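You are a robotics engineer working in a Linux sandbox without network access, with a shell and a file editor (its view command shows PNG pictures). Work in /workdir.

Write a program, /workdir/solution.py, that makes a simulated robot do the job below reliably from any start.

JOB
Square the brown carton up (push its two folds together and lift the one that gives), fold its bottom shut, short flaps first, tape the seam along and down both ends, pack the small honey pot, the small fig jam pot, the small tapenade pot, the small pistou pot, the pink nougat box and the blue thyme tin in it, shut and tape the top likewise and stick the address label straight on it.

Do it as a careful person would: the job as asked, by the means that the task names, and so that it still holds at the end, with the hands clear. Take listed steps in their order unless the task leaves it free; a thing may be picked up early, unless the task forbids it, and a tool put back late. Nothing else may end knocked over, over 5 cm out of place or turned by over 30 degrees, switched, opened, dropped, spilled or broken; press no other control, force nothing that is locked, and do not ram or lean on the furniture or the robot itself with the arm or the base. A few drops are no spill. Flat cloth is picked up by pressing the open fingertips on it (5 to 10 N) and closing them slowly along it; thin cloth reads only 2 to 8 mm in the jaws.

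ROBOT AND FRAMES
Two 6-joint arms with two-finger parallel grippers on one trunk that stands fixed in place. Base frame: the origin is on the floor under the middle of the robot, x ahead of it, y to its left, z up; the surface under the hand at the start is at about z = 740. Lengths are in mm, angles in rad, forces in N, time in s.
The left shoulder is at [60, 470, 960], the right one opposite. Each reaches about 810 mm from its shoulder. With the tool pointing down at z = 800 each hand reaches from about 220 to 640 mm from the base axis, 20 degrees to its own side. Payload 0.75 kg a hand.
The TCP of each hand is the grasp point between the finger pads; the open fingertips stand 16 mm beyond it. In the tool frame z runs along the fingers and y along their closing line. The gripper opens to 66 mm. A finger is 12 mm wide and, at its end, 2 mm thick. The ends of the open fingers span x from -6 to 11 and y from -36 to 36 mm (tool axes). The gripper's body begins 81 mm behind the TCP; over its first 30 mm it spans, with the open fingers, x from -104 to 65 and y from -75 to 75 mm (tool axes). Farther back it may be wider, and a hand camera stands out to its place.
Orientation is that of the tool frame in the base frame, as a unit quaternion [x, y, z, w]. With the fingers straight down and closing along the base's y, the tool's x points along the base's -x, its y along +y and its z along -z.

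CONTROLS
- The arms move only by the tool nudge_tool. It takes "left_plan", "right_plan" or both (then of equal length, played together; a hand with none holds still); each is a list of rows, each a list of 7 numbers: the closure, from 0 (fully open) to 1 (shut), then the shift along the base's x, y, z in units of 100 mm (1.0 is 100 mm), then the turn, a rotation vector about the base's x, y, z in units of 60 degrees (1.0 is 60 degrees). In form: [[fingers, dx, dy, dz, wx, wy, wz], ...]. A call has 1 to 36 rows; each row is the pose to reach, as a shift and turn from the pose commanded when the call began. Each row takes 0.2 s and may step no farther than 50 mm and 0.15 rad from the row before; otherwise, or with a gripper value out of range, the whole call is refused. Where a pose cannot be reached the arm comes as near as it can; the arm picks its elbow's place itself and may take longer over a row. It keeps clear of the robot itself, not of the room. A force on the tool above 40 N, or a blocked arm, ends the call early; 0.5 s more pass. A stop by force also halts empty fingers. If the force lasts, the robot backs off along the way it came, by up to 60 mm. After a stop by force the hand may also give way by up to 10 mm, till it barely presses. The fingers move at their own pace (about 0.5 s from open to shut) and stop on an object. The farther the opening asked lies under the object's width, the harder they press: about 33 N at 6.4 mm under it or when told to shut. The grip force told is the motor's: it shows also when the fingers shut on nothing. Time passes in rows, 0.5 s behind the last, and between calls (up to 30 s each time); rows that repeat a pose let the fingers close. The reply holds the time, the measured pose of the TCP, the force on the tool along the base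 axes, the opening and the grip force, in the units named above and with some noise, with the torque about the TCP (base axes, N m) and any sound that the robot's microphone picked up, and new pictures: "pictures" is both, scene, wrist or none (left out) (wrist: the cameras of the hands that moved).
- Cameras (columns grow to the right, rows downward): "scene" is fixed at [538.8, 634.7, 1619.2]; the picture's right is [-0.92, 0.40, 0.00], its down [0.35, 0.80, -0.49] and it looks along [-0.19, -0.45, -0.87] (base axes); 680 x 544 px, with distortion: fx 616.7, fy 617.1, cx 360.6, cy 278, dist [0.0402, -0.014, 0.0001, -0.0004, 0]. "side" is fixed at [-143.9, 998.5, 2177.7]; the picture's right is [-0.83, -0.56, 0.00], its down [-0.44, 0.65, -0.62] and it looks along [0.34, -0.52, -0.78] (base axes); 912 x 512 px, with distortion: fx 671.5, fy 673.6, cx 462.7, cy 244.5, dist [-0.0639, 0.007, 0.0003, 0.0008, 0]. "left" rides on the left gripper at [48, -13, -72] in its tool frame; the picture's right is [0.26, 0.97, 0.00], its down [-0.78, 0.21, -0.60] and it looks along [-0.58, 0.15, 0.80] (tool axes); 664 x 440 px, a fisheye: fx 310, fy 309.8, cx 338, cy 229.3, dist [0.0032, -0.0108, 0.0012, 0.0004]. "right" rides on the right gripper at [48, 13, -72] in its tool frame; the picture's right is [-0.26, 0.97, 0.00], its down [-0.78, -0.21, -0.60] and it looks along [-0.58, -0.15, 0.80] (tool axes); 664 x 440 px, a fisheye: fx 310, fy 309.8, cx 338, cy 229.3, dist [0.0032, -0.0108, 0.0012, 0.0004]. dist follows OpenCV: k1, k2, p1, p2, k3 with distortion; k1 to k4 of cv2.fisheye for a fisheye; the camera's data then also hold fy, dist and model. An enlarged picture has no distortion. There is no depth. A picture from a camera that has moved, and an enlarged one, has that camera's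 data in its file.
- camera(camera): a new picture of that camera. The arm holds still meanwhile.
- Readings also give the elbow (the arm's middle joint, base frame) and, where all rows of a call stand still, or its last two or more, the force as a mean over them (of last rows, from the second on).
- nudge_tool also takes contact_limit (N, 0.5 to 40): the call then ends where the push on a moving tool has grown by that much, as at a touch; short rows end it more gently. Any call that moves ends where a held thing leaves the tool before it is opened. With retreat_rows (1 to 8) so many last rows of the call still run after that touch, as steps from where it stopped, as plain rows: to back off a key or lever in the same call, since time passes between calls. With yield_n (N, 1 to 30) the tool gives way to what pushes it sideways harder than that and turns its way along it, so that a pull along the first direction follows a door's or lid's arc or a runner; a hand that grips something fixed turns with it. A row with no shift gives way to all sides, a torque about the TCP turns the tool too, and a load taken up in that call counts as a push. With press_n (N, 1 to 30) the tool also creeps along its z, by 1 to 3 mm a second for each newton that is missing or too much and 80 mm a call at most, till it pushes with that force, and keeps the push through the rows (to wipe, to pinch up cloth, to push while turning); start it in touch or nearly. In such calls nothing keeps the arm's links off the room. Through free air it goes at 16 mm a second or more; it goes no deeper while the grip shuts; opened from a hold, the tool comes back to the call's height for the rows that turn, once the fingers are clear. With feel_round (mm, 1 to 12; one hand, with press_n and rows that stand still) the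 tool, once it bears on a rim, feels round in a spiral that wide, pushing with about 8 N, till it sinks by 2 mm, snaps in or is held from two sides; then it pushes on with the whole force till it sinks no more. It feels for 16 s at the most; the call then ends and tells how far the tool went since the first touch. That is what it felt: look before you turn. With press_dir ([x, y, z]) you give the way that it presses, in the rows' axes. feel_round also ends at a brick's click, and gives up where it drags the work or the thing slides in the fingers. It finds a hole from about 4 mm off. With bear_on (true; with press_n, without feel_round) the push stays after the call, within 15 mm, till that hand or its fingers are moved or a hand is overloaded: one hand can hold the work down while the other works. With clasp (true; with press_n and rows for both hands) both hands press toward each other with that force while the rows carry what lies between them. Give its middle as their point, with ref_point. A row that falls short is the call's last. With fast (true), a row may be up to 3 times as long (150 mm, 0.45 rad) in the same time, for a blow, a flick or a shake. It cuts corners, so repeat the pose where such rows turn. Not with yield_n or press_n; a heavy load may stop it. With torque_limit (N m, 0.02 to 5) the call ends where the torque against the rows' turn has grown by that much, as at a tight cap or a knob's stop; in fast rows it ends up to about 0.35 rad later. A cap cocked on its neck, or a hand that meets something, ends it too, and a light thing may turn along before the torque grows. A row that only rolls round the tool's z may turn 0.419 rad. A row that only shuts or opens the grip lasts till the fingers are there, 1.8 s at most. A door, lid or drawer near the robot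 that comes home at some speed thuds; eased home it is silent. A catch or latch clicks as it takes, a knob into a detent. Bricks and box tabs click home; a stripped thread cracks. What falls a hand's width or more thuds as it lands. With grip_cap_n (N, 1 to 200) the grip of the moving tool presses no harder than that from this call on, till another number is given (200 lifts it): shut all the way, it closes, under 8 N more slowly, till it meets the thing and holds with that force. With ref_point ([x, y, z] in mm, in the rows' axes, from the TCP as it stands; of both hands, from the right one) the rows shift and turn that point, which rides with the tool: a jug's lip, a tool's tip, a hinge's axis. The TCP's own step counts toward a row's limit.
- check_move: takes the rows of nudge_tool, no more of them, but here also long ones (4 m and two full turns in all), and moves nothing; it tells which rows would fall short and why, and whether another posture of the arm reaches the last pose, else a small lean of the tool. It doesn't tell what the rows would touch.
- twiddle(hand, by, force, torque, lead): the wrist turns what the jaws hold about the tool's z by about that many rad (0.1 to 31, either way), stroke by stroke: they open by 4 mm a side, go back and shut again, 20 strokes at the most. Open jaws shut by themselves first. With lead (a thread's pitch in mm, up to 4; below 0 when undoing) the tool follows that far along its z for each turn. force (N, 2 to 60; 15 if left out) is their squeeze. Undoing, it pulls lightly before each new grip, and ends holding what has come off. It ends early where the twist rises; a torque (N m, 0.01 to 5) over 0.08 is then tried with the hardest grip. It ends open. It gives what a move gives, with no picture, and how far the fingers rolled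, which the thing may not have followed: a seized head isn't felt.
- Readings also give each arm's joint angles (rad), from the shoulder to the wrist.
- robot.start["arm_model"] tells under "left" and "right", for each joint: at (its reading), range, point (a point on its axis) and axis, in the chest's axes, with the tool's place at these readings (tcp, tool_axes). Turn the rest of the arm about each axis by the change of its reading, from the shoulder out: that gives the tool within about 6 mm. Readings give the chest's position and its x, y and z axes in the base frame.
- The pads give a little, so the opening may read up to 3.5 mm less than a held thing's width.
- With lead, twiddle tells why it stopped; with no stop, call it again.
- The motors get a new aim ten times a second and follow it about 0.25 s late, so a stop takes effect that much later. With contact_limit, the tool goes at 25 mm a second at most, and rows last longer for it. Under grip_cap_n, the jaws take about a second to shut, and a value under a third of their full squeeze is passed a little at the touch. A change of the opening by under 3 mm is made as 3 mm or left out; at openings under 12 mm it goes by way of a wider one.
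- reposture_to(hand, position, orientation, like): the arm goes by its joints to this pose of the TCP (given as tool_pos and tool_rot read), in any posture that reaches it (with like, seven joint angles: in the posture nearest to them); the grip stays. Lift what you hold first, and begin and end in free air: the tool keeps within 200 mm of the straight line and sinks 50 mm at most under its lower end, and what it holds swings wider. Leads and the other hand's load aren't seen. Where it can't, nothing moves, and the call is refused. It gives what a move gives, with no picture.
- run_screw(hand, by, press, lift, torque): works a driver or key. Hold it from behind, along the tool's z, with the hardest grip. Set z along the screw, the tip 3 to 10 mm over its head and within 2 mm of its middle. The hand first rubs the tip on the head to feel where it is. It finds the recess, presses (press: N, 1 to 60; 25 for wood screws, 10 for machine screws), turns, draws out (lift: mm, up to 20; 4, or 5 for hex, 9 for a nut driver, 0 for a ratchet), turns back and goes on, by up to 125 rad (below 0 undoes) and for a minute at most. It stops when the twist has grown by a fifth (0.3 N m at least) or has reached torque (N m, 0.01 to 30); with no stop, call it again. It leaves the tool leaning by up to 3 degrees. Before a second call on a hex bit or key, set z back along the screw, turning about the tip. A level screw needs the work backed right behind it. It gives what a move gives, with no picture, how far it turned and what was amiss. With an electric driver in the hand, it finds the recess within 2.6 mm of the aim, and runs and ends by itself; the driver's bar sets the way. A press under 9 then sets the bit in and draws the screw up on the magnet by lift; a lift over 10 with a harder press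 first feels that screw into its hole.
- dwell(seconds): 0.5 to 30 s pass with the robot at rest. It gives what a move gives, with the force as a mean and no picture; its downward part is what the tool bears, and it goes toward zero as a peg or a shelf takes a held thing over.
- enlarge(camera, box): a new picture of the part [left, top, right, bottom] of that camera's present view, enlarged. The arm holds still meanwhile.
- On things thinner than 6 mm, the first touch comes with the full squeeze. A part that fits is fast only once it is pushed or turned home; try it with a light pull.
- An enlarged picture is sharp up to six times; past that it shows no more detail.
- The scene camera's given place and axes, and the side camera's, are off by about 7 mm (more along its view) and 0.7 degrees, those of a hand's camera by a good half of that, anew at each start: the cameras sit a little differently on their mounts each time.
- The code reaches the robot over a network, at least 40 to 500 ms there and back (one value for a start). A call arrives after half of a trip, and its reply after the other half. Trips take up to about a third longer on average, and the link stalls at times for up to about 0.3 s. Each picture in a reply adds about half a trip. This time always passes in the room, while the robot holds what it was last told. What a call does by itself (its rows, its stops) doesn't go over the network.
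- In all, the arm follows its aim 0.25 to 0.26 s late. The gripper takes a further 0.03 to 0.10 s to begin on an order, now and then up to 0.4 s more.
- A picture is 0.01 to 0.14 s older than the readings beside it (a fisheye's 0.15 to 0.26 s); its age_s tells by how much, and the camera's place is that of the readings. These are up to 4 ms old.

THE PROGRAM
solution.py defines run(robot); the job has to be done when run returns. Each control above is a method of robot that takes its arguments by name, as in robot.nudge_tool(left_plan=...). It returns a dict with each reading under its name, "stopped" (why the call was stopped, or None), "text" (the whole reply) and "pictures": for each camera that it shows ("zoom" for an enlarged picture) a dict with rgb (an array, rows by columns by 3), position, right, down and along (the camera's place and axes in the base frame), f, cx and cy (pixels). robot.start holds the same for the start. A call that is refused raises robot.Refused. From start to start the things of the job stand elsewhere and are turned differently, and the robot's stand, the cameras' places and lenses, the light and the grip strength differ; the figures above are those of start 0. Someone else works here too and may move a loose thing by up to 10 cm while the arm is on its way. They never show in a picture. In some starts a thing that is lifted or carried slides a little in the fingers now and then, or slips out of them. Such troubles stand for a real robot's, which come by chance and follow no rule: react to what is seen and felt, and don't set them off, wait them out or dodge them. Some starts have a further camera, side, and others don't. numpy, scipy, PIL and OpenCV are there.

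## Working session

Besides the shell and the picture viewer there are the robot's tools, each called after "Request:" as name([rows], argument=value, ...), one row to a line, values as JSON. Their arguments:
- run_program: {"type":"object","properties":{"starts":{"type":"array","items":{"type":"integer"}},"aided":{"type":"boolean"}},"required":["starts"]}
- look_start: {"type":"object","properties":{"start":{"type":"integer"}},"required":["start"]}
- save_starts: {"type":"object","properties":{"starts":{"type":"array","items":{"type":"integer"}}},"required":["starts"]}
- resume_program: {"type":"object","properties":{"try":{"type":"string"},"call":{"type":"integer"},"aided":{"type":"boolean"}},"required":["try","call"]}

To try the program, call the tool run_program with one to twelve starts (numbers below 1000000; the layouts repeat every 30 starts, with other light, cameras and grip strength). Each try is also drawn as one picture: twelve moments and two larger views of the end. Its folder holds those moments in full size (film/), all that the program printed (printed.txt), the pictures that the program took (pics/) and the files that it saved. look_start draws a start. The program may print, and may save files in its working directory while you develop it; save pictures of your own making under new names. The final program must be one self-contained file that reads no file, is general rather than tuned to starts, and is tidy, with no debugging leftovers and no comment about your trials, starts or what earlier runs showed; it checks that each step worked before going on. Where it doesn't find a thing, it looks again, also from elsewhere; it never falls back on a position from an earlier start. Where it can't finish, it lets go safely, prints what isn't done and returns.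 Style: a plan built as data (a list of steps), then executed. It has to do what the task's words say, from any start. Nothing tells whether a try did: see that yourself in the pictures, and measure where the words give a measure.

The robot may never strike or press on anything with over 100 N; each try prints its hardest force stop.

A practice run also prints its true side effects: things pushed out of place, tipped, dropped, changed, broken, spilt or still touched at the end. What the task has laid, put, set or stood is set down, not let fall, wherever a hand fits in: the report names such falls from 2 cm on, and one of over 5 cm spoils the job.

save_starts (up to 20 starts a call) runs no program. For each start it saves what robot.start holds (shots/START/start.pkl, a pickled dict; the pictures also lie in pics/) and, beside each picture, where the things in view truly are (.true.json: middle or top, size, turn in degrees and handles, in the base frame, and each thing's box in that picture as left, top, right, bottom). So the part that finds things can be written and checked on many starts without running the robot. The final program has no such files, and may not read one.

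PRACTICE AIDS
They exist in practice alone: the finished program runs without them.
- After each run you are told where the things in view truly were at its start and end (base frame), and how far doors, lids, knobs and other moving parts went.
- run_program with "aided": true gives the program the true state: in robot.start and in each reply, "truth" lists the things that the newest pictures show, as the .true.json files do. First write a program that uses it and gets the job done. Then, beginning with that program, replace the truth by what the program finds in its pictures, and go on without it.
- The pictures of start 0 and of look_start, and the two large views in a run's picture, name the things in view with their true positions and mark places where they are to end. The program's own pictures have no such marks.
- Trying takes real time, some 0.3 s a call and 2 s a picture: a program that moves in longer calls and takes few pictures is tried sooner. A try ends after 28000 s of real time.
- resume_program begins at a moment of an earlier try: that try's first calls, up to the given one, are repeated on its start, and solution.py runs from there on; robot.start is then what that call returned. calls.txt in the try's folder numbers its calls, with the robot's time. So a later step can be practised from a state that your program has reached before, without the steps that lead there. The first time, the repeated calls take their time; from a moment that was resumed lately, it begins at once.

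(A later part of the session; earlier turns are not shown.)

```bash
cd /workdir && ls && ls lib exp
```

```text
cal1.py
cal2.py
dev.py
dry.py
dry2.py
exp
fr1.py
fr2.py
fr3.py
k.py
lay.py
lib
mk.sh
mk2.sh
mont.py
mv.py
off.py
pics
pr.sh
runs
shots
solution.py
src
start0
t1.py
t2.py
t3.py
t4.py
t5.py
t6.py
t7.py
t8.py
t9.py
v
exp:
e1.py
e10.py
e11.py
e12.py
e13.py
e14.py
e15.py
e16.py
e17.py
e18.py
e19.py
e2.py
e20.py
e21.py
e22.py
e23.py
e24.py
e25.py
e26.py
e27.py
e28.py
e29.py
e3.py
e30.py
e31.py
e4.py
e5.py
e6.py
e7.py
e8.py
e9.py
h.py
h2.py
h3.py
t.py

lib:
a_geo.py
b_arm.py
c_rig.py
d_things.py
z_dev.py
```

```bash
cd /workdir && cat lib/a_geo.py lib/b_arm.py
```

```text
import cv2
import numpy as np
from scipy.optimize import least_squares
from scipy.sparse.csgraph import dijkstra
from scipy.spatial.transform import Rotation

# ---------------------------------------------------------------- geometry (mm, degrees)

X, Y, Z = np.eye(3)
EYE3 = np.eye(3)
HANDS = ('left', 'right')
SIDE = {'left': 1, 'right': -1}
OTHER = {'left': 'right', 'right': 'left'}
TABLE = 740.0


class Trouble(Exception):
    """A step did not work."""


def vec(*a):
    return np.array(a, float)


def norm(v):
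    return np.linalg.norm(v, axis=-1)


def unit(v):
    return np.asarray(v, float) / norm(v)[..., None]


def sin(deg):
    return np.sin(np.radians(deg))


def cos(deg):
    return np.cos(np.radians(deg))


def wrap(deg, period=360):
    return (deg + period / 2) % period - period / 2


def heading(v):
    return np.degrees(np.arctan2(v[1], v[0]))


def expm(w):
    return Rotation.from_rotvec(w).as_matrix()


def logm(R):
    return Rotation.from_matrix(R).as_rotvec()


def rot(axis, deg):
    return expm(unit(axis) * np.radians(deg))


def aim(z, x):
    """Tool axes with the fingers along z and the hand camera's side toward x."""
    z = unit(z)
    x = unit(x - z * np.dot(z, x))
    return np.column_stack([x, np.cross(z, x), z])


def tip_at(p, R, grip=None, tip=(0, 0, 16)):
    """The waypoint that puts a point of the tool (the fingertips' middle) at p."""
    return p - R @ vec(*tip), R, grip


def box(lo, hi, origin=np.zeros(3), R=EYE3):
    """A box as (middle, axes, half sizes), from two corners in the frame (origin, R)."""
    lo, hi = vec(*lo), vec(*hi)
    return origin + R @ (lo + hi) / 2, R, abs(hi - lo) / 2


def box_distance(points, b):
    d = np.abs((points - b[0]) @ b[1]) - b[2]
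    return norm(np.maximum(d, 0)) + np.minimum(d.max(-1), 0)


def box_skin(b, step=26):
    """Points all over a box's faces."""
    axes = [np.linspace(-1, 1, int(np.ceil(2 * h / step)) + 1) for h in b[2]]
    g = np.stack(np.meshgrid(*axes), -1).reshape(-1, 3)
    return b[0] + (g[abs(g).max(1) == 1] * b[2]) @ b[1].T


# ---------------------------------------------------------------- the arm (joints in rad)

LIMITS = np.array([[-3.054, 3.054], [-1.815, 1.2217], [0.035, 3.106], [-3.054, 3.054], [-1.8326, 2.199], [-3.054, 3.054]])
UPPER, FORE, HAND = vec(59.55, 0, 300), 300.0, 199.7
# The soft joints: sag per N m of the arm's own weight and of a load, and the width of their friction band.
SAG = np.radians([0, .179, .177, .63, .43, 1])
GIVE = np.radians([.47, .216, .252, .73, 1.55, 5.5])
NO_PUSH = np.zeros(6)
BAND, BAND_PER_NM = np.radians([.27, .158, .325, .138, .08, .28]), np.radians([0, .083, .027, 0, 0, 0])


def hinge(axis, a):
    c, s, R = np.cos(a), np.sin(a), np.zeros(np.shape(a) + (3, 3))
    i, j = (axis + 1) % 3, (axis + 2) % 3
    R[..., axis, axis], R[..., i, i], R[..., j, j], R[..., j, i], R[..., i, j] = 1, c, c, s, -s
    return R


def hand_boxes(side, gap):
    """The gripper in its tool frame."""
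    parts = {'rail': box((-17, -76, -73), (19, 76, -102)), 'slide': box((-36, -76, -90), (30, 76, -102)),
             'eye': box((40, -13 * side - 12, -72), (64, -13 * side + 12, -94)), 'wrist': box((-32, -40, -102), (38, 40, -225)),
             'bulge': box((-112, -25, -95), (-78, 25, -139)), 'stem': box((-78, -20, -112), (-32, 20, -139))}
    for s in (-1, 1):
        for k, (z0, z1, x0, x1, y1) in enumerate(((16, 6, -4, 10, 4), (6, -10, -9, 14, 10), (-10, -30, -16, 19, 17), (-30, -73, -26, 27, 25))):
            parts[f'finger{s}{k}'] = box((x0, s * (gap / 2 + 1.3 * k), z0), (x1, s * (gap / 2 + y1), z1))
    return parts


class Arm:
    """One arm's kinematics, and how its true pose differs from the pose that it reads."""

    def __init__(self, name):
        self.name, self.side = name, SIDE[name]
        self.shoulder = vec(60, 470 * self.side, 960)
        self.signs = vec(-self.side, 1, 1, -self.side, 1, -self.side)
        self.errors = np.zeros(18)  # joint zeros (deg), base shift, base tilt (deg), camera shift, camera turn (deg)
        self.sense, self.trim = np.zeros(6), np.zeros(6)
        self.grip, self.load, self.cargo, self.push = 0.0, None, np.zeros((0, 3)), NO_PUSH
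        self.q = self.command = self.goal = self.gap = None

    def links(self, q):
        """The axes of the six links, the elbow and the wrist; q may hold many postures."""
        R, frames = EYE3, []
        for k, axis in enumerate((2, 1, 1, 2, 1, 2)):
            R = R @ hinge(axis, q[..., k] * self.signs[k])
            frames.append(R)
        elbow = self.shoulder + frames[1] @ UPPER
        return frames, elbow, elbow + FORE * frames[2][..., 2]

    def read_pose(self, q):
        frames, _, wrist = self.links(q)
        return wrist + HAND * frames[5][..., 2], frames[5]

    def read_joints(self, p, R, near=None):
        """Both wrist postures for a pose as read, or the one nearer to the given joints."""
        w = p - HAND * R[:, 2] - self.shoulder
        upper, bend = norm(UPPER), np.arctan2(UPPER[0], UPPER[2])
        c = (w @ w - upper ** 2 - FORE ** 2) / (2 * upper * FORE)
        if abs(c) > 1:
            raise Trouble(f'the {self.name} hand cannot reach {np.round(p)}')
        turn, e = np.arctan2(w[1], w[0]), np.arccos(c)
        lift = np.arctan2(np.hypot(w[0], w[1]), w[2]) - np.arctan2(FORE * np.sin(e), upper + FORE * np.cos(e)) - bend
        M = (hinge(2, turn) @ hinge(1, lift + e + bend)).T @ R
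        both = [vec(turn, lift, e + bend, np.arctan2(s * M[1, 2], s * M[0, 2]), s * np.arccos(np.clip(M[2, 2], -1, 1)),
                    np.arctan2(s * M[2, 1], -s * M[2, 0])) * self.signs for s in (1, -1)]
        return both if near is None else min(both, key=lambda q: abs(q - near)[3:].sum())

    def pose(self, q=None, errors=None):
        """The true pose of the TCP."""
        e = self.errors if errors is None else errors
        p, R = self.read_pose((self.q if q is None else q) + np.radians(e[:6]))
        tilt = expm(np.radians(e[9:12]))
        return self.shoulder + (p - self.shoulder) @ tilt.T + e[6:9], tilt @ R

    def joints(self, p, R, near=None):
        """The joint readings at which the TCP truly has this pose."""
        e, tilt = self.errors, expm(np.radians(self.errors[9:12]))
        return self.read_joints(self.shoulder + (p - e[6:9] - self.shoulder) @ tilt, tilt.T @ R, near) - np.radians(e[:6])

    def tip(self, point=(0, 0, 16)):
        p, R = self.pose()
        return p + R @ vec(*point)

    def lead(self, q, push=NO_PUSH):
        """The joint aim that brings the soft joints to rest at q while the TCP exerts a force and a torque (N, N m)."""
        F, elbow, wrist = self.links(q)
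        origins = np.array([self.shoulder, self.shoulder, elbow, wrist, wrist, wrist])
        axes = np.array([f[:, k] for f, k in zip(F, (2, 1, 1, 2, 1, 2))]) * self.signs[:, None]

        def torque(kg, point, link=5):
            return np.cross(point - origins, axes)[:, 2] * 9.81e-3 * kg * (np.arange(6) <= link)

        own = (torque(.79, self.shoulder + F[1] @ vec(20, 0, 206), 1) + torque(.32, elbow + 105 * F[2][:, 2], 2)
               + torque(.41, elbow + 250 * F[2][:, 2], 3) + torque(.115, wrist + 46 * F[4][:, 2], 4)
               + torque(.55, wrist + F[5] @ vec(-12, 0, 112)))
        load = torque(self.load[0], wrist + F[5] @ (self.load[1] + HAND * Z)) if self.load else 0
        load = load - np.cross(axes, wrist + HAND * F[5][:, 2] - origins) @ push[:3] / 1000 - axes @ push[3:]
        return q - SAG * own - GIVE * load + (BAND + BAND_PER_NM * abs(own + load)) * self.sense - self.trim

    def boxes(self, q=None):
        """The arm as an obstacle."""
        q = self.q if q is None else q
        p, R = self.pose(q)
        F, elbow, _ = self.links(q)
        parts = [(p + R @ c, R, half) for c, _, half in hand_boxes(self.side, 66 * (1 - self.grip)).values()]
        if len(self.cargo):
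            parts.append(box(self.cargo.min(0), self.cargo.max(0), p, R))
        return parts + [box((-30, -42, -30), (30, 42, 325), elbow, F[2]), box((-30, -50, 0), (85, 50, 330), self.shoulder, F[1])]

    def skin(self, q, gap=None):
        """Points all over the hand, its cargo and the forearm, for each posture of q."""
        gap = 66 * (1 - self.grip) if gap is None else gap
        hand = np.vstack([box_skin(b) for b in hand_boxes(self.side, gap).values()] + [self.cargo])
        p, R = self.pose(q)
        F, elbow, _ = self.links(q)
        fore = box_skin(box((-28, -40, 0), (28, 40, 320)), 45)
        return np.concatenate([p[:, None] + hand @ R.transpose(0, 2, 1), elbow[:, None] + fore @ F[3].transpose(0, 2, 1)], 1)

    def room(self, q, boxes, gap=None):
        """The clearance of each posture of q (rows) from each box (columns)."""
        points = self.skin(q, gap)
        middle = points.mean(1)
        reach = norm(points - middle[:, None]).max(1)
        out = np.array([box_distance(middle, b) - reach for b in boxes]).T
        for k, b in enumerate(boxes):
            near = out[:, k] < 40
            if near.any():
                out[near, k] = box_distance(points[near], b).min(1)
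        return out

    def follow(self, poses, q):
        out = []
        for w in poses:
            q = self.joints(w[0], w[1], q)
            out.append(q)
        return np.array(out)

    def posture_for(self, poses):
        """Joints for the first pose from which the others follow well inside the joints' ranges."""
        def margin(q):
            Q = self.follow(poses, q)
            ends = np.minimum(Q - LIMITS[:, 0], LIMITS[:, 1] - Q)[:, 3:].min()
            jump = abs(np.diff(Q, axis=0, prepend=Q[:1])).max()
            return min(ends, abs(Q[:, 4]).min(), 2.2 - jump, .35) - .02 * abs(q - self.q).max()
        return max(self.joints(*poses[0][:2]), key=margin)

    def route(self, goal, boxes, margin=22):
        """Postures that lead to the goal on straight joint moves, clear of the boxes."""
        ends = np.array([self.q, goal])
        own = np.minimum(margin, self.room(ends, boxes) - 2)

        def free(a, b, first, last):
            t = np.linspace(0, 1, int(abs((b - a) * [3, 3, 3, 1.5, 1.5, 1]).max() / .12) + 3)[:, None]
            Q = a + (b - a) * t
            need = np.full((len(Q), len(boxes)), float(margin))
            p = self.pose(Q)[0]
            for k, used in ((0, first), (1, last)):
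                if used:
                    need = np.minimum(need, own[k] + .12 * norm(p - p[-k])[:, None])
            return (self.room(Q, boxes) >= need).all()

        if free(*ends, True, True):
            return [goal]
        rng = np.random.default_rng(0)
        for count in (120, 400):
            t = np.clip(rng.uniform(-.3, 1.3, (count, 1)), 0, 1)
            spread = rng.uniform(.1, 1, (count, 1)) * [.45, .45, .45, .7, .7, .7]
            nodes = ends[0] + (ends[1] - ends[0]) * t + (rng.normal(size=(count, 6)) - [0, .7, 0, 0, 0, 0]) * spread
            nodes = np.clip(nodes, LIMITS[:, 0] + .1, LIMITS[:, 1] - .1)
            nodes = np.vstack([ends, nodes[self.room(nodes, boxes).min(1) > margin + 3]])
            cost, checked = norm((nodes[:, None] - nodes) * [2, 2, 2, 1, 1, 1]) ** 1.2 + .5, set()
            for _ in range(count):
                length, before = dijkstra(cost, indices=0, return_predecessors=True)
                if np.isinf(length[1]):
                    break
                path = [1]
                while path[0]:
                    path.insert(0, before[path[0]])
                for i, j in zip(path, path[1:]):
                    if (i, j) not in checked and not free(nodes[i], nodes[j], i == 0, j == 1):
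                        cost[i, j] = cost[j, i] = np.inf
                        break
                    checked.add((i, j))
                else:
                    return list(nodes[path[1:]])
        raise Trouble(f'no free way for the {self.name} arm')
```

```bash
cd /workdir && cat lib/c_rig.py lib/d_things.py lib/z_dev.py mk2.sh
```

```text
# ---------------------------------------------------------------- moving both arms

class Rig:
    """Moves the arms by their true poses. A waypoint is (position, axes[, closure[, push]]); None keeps a part as it is."""

    def __init__(self, robot):
        self.robot, self.last = robot, {}
        self.arms = {h: Arm(h) for h in HANDS}
        self.things = {'table': [box((150, -1000, 600), (1100, 1000, TABLE))],
                       'stand': [box((-200, -620, 700), (165, 620, 833)), box((-290, -60, 833), (-180, 60, 1700))],
                       'card': [box((660, -400, TABLE), (900, 500, 1100))]}
        self.note(robot.start)
        for arm in self.arms.values():
            arm.command, arm.goal = arm.read_pose(arm.q), arm.pose()

    def note(self, reply):
        self.last.update(reply)
        for h, arm in self.arms.items():
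            R = Rotation.from_quat(self.last[h + '_tool_rot']).as_matrix()
            arm.q = arm.read_joints(vec(*self.last[h + '_tool_pos']), R, np.delete(self.last[h + '_joint angles'], 2))
            arm.gap = self.last[h + '_finger_gap']

    def call(self, name, **args):
        reply = getattr(self.robot, name)(**args)
        self.note(reply)
        return reply

    def obstacles(self, hand):
        return [b for boxes in self.things.values() for b in boxes] + self.arms[OTHER[hand]].boxes()

    def travel(self, hand, *poses):
        """Go round everything to the first pose, in a posture that suits the others too."""
        arm = self.arms[hand]
        arm.sense[:], arm.trim[:] = 0, 0
        way = arm.route(arm.posture_for(poses), self.obstacles(hand))
        while way:
            p = arm.pose(np.linspace(arm.q, way[0], 15))[0]
            if norm(p - np.linspace(p[0], p[-1], 15)).max() > 130 or p[:, 2].min() < min(p[0, 2], p[-1, 2]) - 30:
                way.insert(0, (arm.q + way[0]) / 2)
                continue
            q = arm.lead(way.pop(0))
            arm.command = p, R = arm.read_pose(q)
            reply = self.call('reposture_to', hand=hand, position=p.tolist(),
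                              orientation=Rotation.from_matrix(R).as_quat().tolist(), like=np.insert(q, 2, 0).tolist())
            if reply['stopped']:
                arm.command, arm.goal = arm.read_pose(arm.q), arm.pose()
                raise Trouble(f'the {hand} arm was stopped: {reply["stopped"]}')
        arm.goal = poses[0][:2]

    def rows(self, ways, step, turn, start='goal'):
        """Cut the hands' waypoints into rows that are played together."""
        now = {h: (*getattr(self.arms[h], start), self.arms[h].grip, self.arms[h].push) for h in ways}
        rows = {h: [] for h in ways}
        for k in range(max(map(len, ways.values()))):
            to, turns, n = {}, {}, 1
            for h, way in ways.items():
                w = (*way[min(k, len(way) - 1)], None, None)
                to[h] = tuple(old if new is None else new for old, new in zip(now[h], w))
                turns[h] = logm(to[h][1] @ now[h][1].T)
                n = max(n, norm(to[h][0] - now[h][0]) / step, np.degrees(norm(turns[h])) / turn, norm(to[h][3] - now[h][3]) / 3)
            for h in ways:
                (p, R, _, push), n = now[h], np.ceil(n)
                rows[h] += [(p + (to[h][0] - p) * t, expm(turns[h] * t) @ R, to[h][2], push + (to[h][3] - push) * t)
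                            for t in np.arange(1, n + 1) / n]
            now = to
        return rows

    def go(self, step=25, turn=6, hold=0, limits=None, **ways):
        """Move through waypoints on straight lines; tells whether the hands got to the end without a stop."""
        rows = self.rows({h: w if isinstance(w, list) else [w] for h, w in ways.items()}, step, turn)
        commands = {}
        for h in ways:
            arm, commands[h] = self.arms[h], []
            rows[h] += rows[h][-1:] * hold
            q = arm.joints(*arm.goal, arm.q)
            for p, R, grip, push in rows[h]:
                q, old = arm.joints(p, R, q), q
                arm.sense = np.clip(arm.sense + (q - old) / np.radians(.04), -1, 1)
                commands[h].append((*arm.read_pose(arm.lead(q, push)), grip))
        self.watch(rows)
        commands, self.heard = self.rows(commands, 48, 8.3, 'command'), ''
        for first in range(0, len(commands[h]), 36):
            plans = {}
            for h in ways:
                arm, part = self.arms[h], commands[h][first:first + 36]
                plans[h + '_plan'] = [[float(grip), *((p - arm.command[0]) / 100).tolist(),
                                       *(logm(R @ arm.command[1].T) / np.radians(60)).tolist()] for p, R, grip, _ in part]
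                arm.command, arm.grip, arm.goal, arm.push = part[-1][:2], part[-1][2], rows[h][-1][:2], rows[h][-1][3]
            reply = self.call('nudge_tool', **plans, **(limits or {}))
            self.heard += ' '.join(line for line in reply['text'].splitlines() if line.startswith('heard'))
            if reply['stopped']:
                for h in ways:
                    arm = self.arms[h]
                    arm.command, arm.goal, arm.push = arm.read_pose(arm.q), arm.pose(), NO_PUSH
                return False
        return True

    def watch(self, rows):
        pass

    def shift(self, hand, by, grip=None, **options):
        return self.go(**{hand: (self.arms[hand].goal[0] + by, None, grip)}, **options)

    def lag(self, hand):
        """Where the TCP is, from where it was sent: a hand that meets something stays behind."""
        return self.arms[hand].pose()[0] - self.arms[hand].goal[0]

    def settle(self, *hands):
        """Take out what the hands are off their goals in free air."""
        for h in hands:
            arm = self.arms[h]
            arm.trim += .8 * (arm.q - arm.joints(*arm.goal, arm.q))
        self.go(**{h: (None, None) for h in hands})


# ---------------------------------------------------------------- the carton and the tape gun

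LONG, WIDE, FLAP, CARD = 105.0, 95.0, 96.0, 3.5  # half length and half width between the creases, flap length, card
RIM, SHORT_RIM = 45.5, 42.0  # creases of the long and the short flaps, from the walls' middle


def flap_axes(name, angle):
    """A flap of the upper end in the carton's frame: middle of its crease, and axes (along the crease, along the flap, outward)."""
    out = {'far': X, 'near': -X, 'left': Y, 'right': -Y}[name]
    crease = out * (LONG if out[0] else WIDE) + Z * (SHORT_RIM if out[0] else RIM)
    along, face = Z * cos(angle) - out * sin(angle), out * cos(angle) + Z * sin(angle)
    return crease, np.column_stack([np.cross(along, face), along, face])


class Carton:
    """The squared carton: the middle of its walls, its axes (x along the seam, z to the end that is worked on), its flaps' angles."""

    def __init__(self, middle, axes, upper=(0, 0, 0, 0), lower=0):
        self.middle, self.axes, self.lower = middle, axes, lower
        self.flaps = dict(zip(('far', 'near', 'left', 'right'), upper))

    def at(self, *p):
        return self.middle + self.axes @ vec(*p)

    def flap(self, name, angle=None):
        crease, axes = flap_axes(name, self.flaps[name] if angle is None else angle)
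        return self.at(*crease), self.axes @ axes

    def boxes(self):
        down = RIM + (CARD if self.lower else FLAP)
        parts = [box((-LONG - 2, -WIDE - 2, -down), (LONG + 2, WIDE + 2, RIM), self.middle, self.axes)]
        for name in self.flaps:
            half = (WIDE if name in ('far', 'near') else LONG) - 4
            parts.append(box((-half, 0, -2), (half, FLAP, 2), *self.flap(name)))
        return parts


# The gun's frame: origin in the roller's middle, x from the handle to the roller, y to the blade's side, z up as it lies.
GUN_BOXES = [box((-162, 3, -25), (-52, 113, 29)), box((-295, 21, -16), (-167, 46, 16)), box((-178, 10, -29), (-60, 66, -26)),
             box((-60, -8, -29), (12, 27, 25))]
GUN_HOLD = vec(-188, 33.5, -5)
_ring = np.array([[cos(a), sin(a), 0] for a in range(0, 360, 10)])
GUN_RIM = np.vstack([_ring * 55 + vec(-107, 58, w) for w in (-25, 25)] + [_ring * 12 + w * Z for w in (-27, 25)]
                    + [[(-178, 74, -29), (-178, 18, -29), (-10, -4, -29), (-12, 25.5, 25), (-12, 25.5, -27)]]
                    + [[(-295, v, w) for v in (21, 46) for w in (-16, 16)]])
DOWN = aim(-Z, -X)


import pickle, time
np.set_printoptions(precision=1, suppress=True, linewidth=200)
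V = vec
CAL3 = {'left': V(-.11, .74, -.38, -.08, -1.45, 8.16, -8.3, -.7, 1.0, .18, -.44, 0, 5, 2.15, 1.08, -.02, -.12, -.08),
        'right': V(.57, .99, -1.15, -1.31, 2.01, -.45, 3.8, -1.7, 1.5, .21, .13, .02, 1.6, 3.25, -.64, -.05, 0, 0)}
class Dev(Rig):
    def __init__(s, robot):
        s.n = 0; s.log = {}; s.m = {}; s.touch = ()
        Rig.__init__(s, robot)
        if STATE and 'arms' in STATE:
            for h in HANDS: s.arms[h].__dict__.update(STATE['arms'][h])
            s.things.update(STATE['things']); s.m = STATE['m']; s.n = STATE['n']; s.note({})
        else:
            for h, a in s.arms.items(): a.errors = CAL3[h].copy(); a.goal = a.pose()
            s.things.update(goods=[box((279, 303, 740), (419, 515, 790))], feeder=[box((437, -325, 740), (585, -205, 817))], gun=[box((286, -463, 740), (594, -337, 798))])
            if STATE:
                s.m = STATE['m']; s.n = STATE['n']
                for h, a in s.arms.items(): a.command = STATE['cmd'][h]; a.goal = STATE['aim'][h]; a.grip = STATE['grip'][h]; a.sense = STATE['sense'][h]; a.load = STATE['load'][h]
    def call(s, name, **k):
        r = Rig.call(s, name, **k); s.n += 1
        extra = [l for l in r['text'].split('\n') if l and not l.startswith(('stops so far', 'stopped in', 'clock', 'left_', 'right_', 'chest', 'left joints', 'right joints'))]
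        if extra and name not in ('camera', 'enlarge'): print(f'   #{s.n}', extra)
        if r['stopped']: print(f'   #{s.n} STOPPED', r['stopped'][:110])
        return r
    def save(s, name=None):
        s.log[s.n] = pickle.dumps(dict(seen=s.last.get('truth'), arms={h: a.__dict__ for h, a in s.arms.items()}, things=s.things, m=s.m, n=s.n))
        pickle.dump(s.log, open('states.pkl', 'wb'))
        if name: print('SAVED', name, s.n)
    def go(s, **k): r = Rig.go(s, **k); s.save(); return r
    def travel(s, h, *p):
        t = time.process_time(); n = s.n; Q = s.arms[h].follow(p, s.arms[h].posture_for(p)); Rig.travel(s, h, *p); s.save()
        if DRY: print('DRY travel', h, s.n - n, 'legs %.1fs' % (time.process_time() - t), np.degrees(Q[[0, -1]]).round().astype(int).tolist())
    def watch(s, rows):
        if not DRY: return
        Qs = {h: s.arms[h].follow(rows[h], s.arms[h].q) for h in rows}
        for h, Q in Qs.items():
            a = s.arms[h]; gap = 66 * (1 - rows[h][-1][2]); w = {}
            if ((Q < LIMITS[:, 0] + .03) | (Q > LIMITS[:, 1] - .03)).any() or abs(Q[:, 4]).min() < .25 or Q[:, 2].min() < .72 or abs(np.diff(Q, axis=0, prepend=a.q[None])).max() > .5: print('DRY LIMIT', s.n, h, np.degrees(Q[[0, -1]]).round().tolist())
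            for name, bs in s.things.items():
                for k, d in enumerate(a.room(Q, bs, gap).min(0)):
                    if d < 4: w[f'{name}{k}'] = round(d)
            o = OTHER[h]; d = min(a.room(Q[k:k + 1], s.arms[o].boxes(Qs[o][k] if o in Qs else None), gap).min() for k in range(0, len(Q)))
            if d < 15: w['arm'] = round(d)
            if w: print('DRY near', s.n + 1, h, w)
    def cam(s, c): return s.call('camera', camera=c)['pictures'][c]
    def zoom(s, c, b):
        w, h = {'scene': (680, 544), 'side': (912, 512)}.get(c, (664, 440)); return s.call('enlarge', camera=c, box=[int(np.clip(x, 0, m)) for x, m in zip(b, (w, h, w, h))])['pictures']['zoom']
    def shot(s, c, p, size=200):
        pic = CAMS[c]; d = V(*p) - pic['position']; l = d @ np.array([pic['right'], pic['down'], pic['along']]).T
        u = l[:2] / l[2] * pic['f'] + (pic['cx'], pic['cy']); r = size * pic['f'] / norm(d)
        s.zoom(c, [u[0] - r, u[1] - r * .7, u[0] + r, u[1] + r * .7]); s.save()
    def truth(s): return {t['name']: t for t in (s.last['truth']['things'] if isinstance(s.last['truth'], dict) else s.last['truth'])}
    def P(s, tag='', c=None):
        if c: s.cam(c)
        T = s.truth(); k = T.get('brown carton', {})
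        print(f'#{s.n} {tag}', *[s.lag(h).round().astype(int) for h in HANDS], k.get('centre'), k.get('yaw'), k.get('tilt'), ' '.join(sorted(n.split()[3][0].upper() + n.split()[2][0] + '=%.0f' % t['now'] for n, t in T.items() if 'now' in t and 'carton' in n and len(n.split()) > 3 and abs(t['now']) > .9)).replace('.0', '')); s.save()
    def force(s, h): return V(*s.last[h + '_ft_force'])
#!/bin/bash
# mk2.sh exp.py [run call] [start]
cd /workdir; cat lib/[a-y]_*.py lib/z_dev.py > solution.py
python3 - "$2" "$3" "${4:-3}" >> solution.py <<'P'
import sys,pickle,glob
print('DRY=False')
if not sys.argv[1]: print('STATE=None')
else:
    d=glob.glob('runs/%03d_start%s'%(int(sys.argv[1]),sys.argv[3]))[0]; n=int(sys.argv[2])
    print('STATE=pickle.loads(%r)'%pickle.load(open(d+'/states.pkl','rb'))[n])
s=pickle.load(open(f'shots/{int(sys.argv[3])%30}/start.pkl','rb'))
print('CAMS=pickle.loads(%r)'%pickle.dumps({c:{k:v for k,v in s['pictures'][c].items() if k!='rgb'} for c in('scene','side') if c in s['pictures']}))
P
cat "$1" >> solution.py
python3 dry2.py
```

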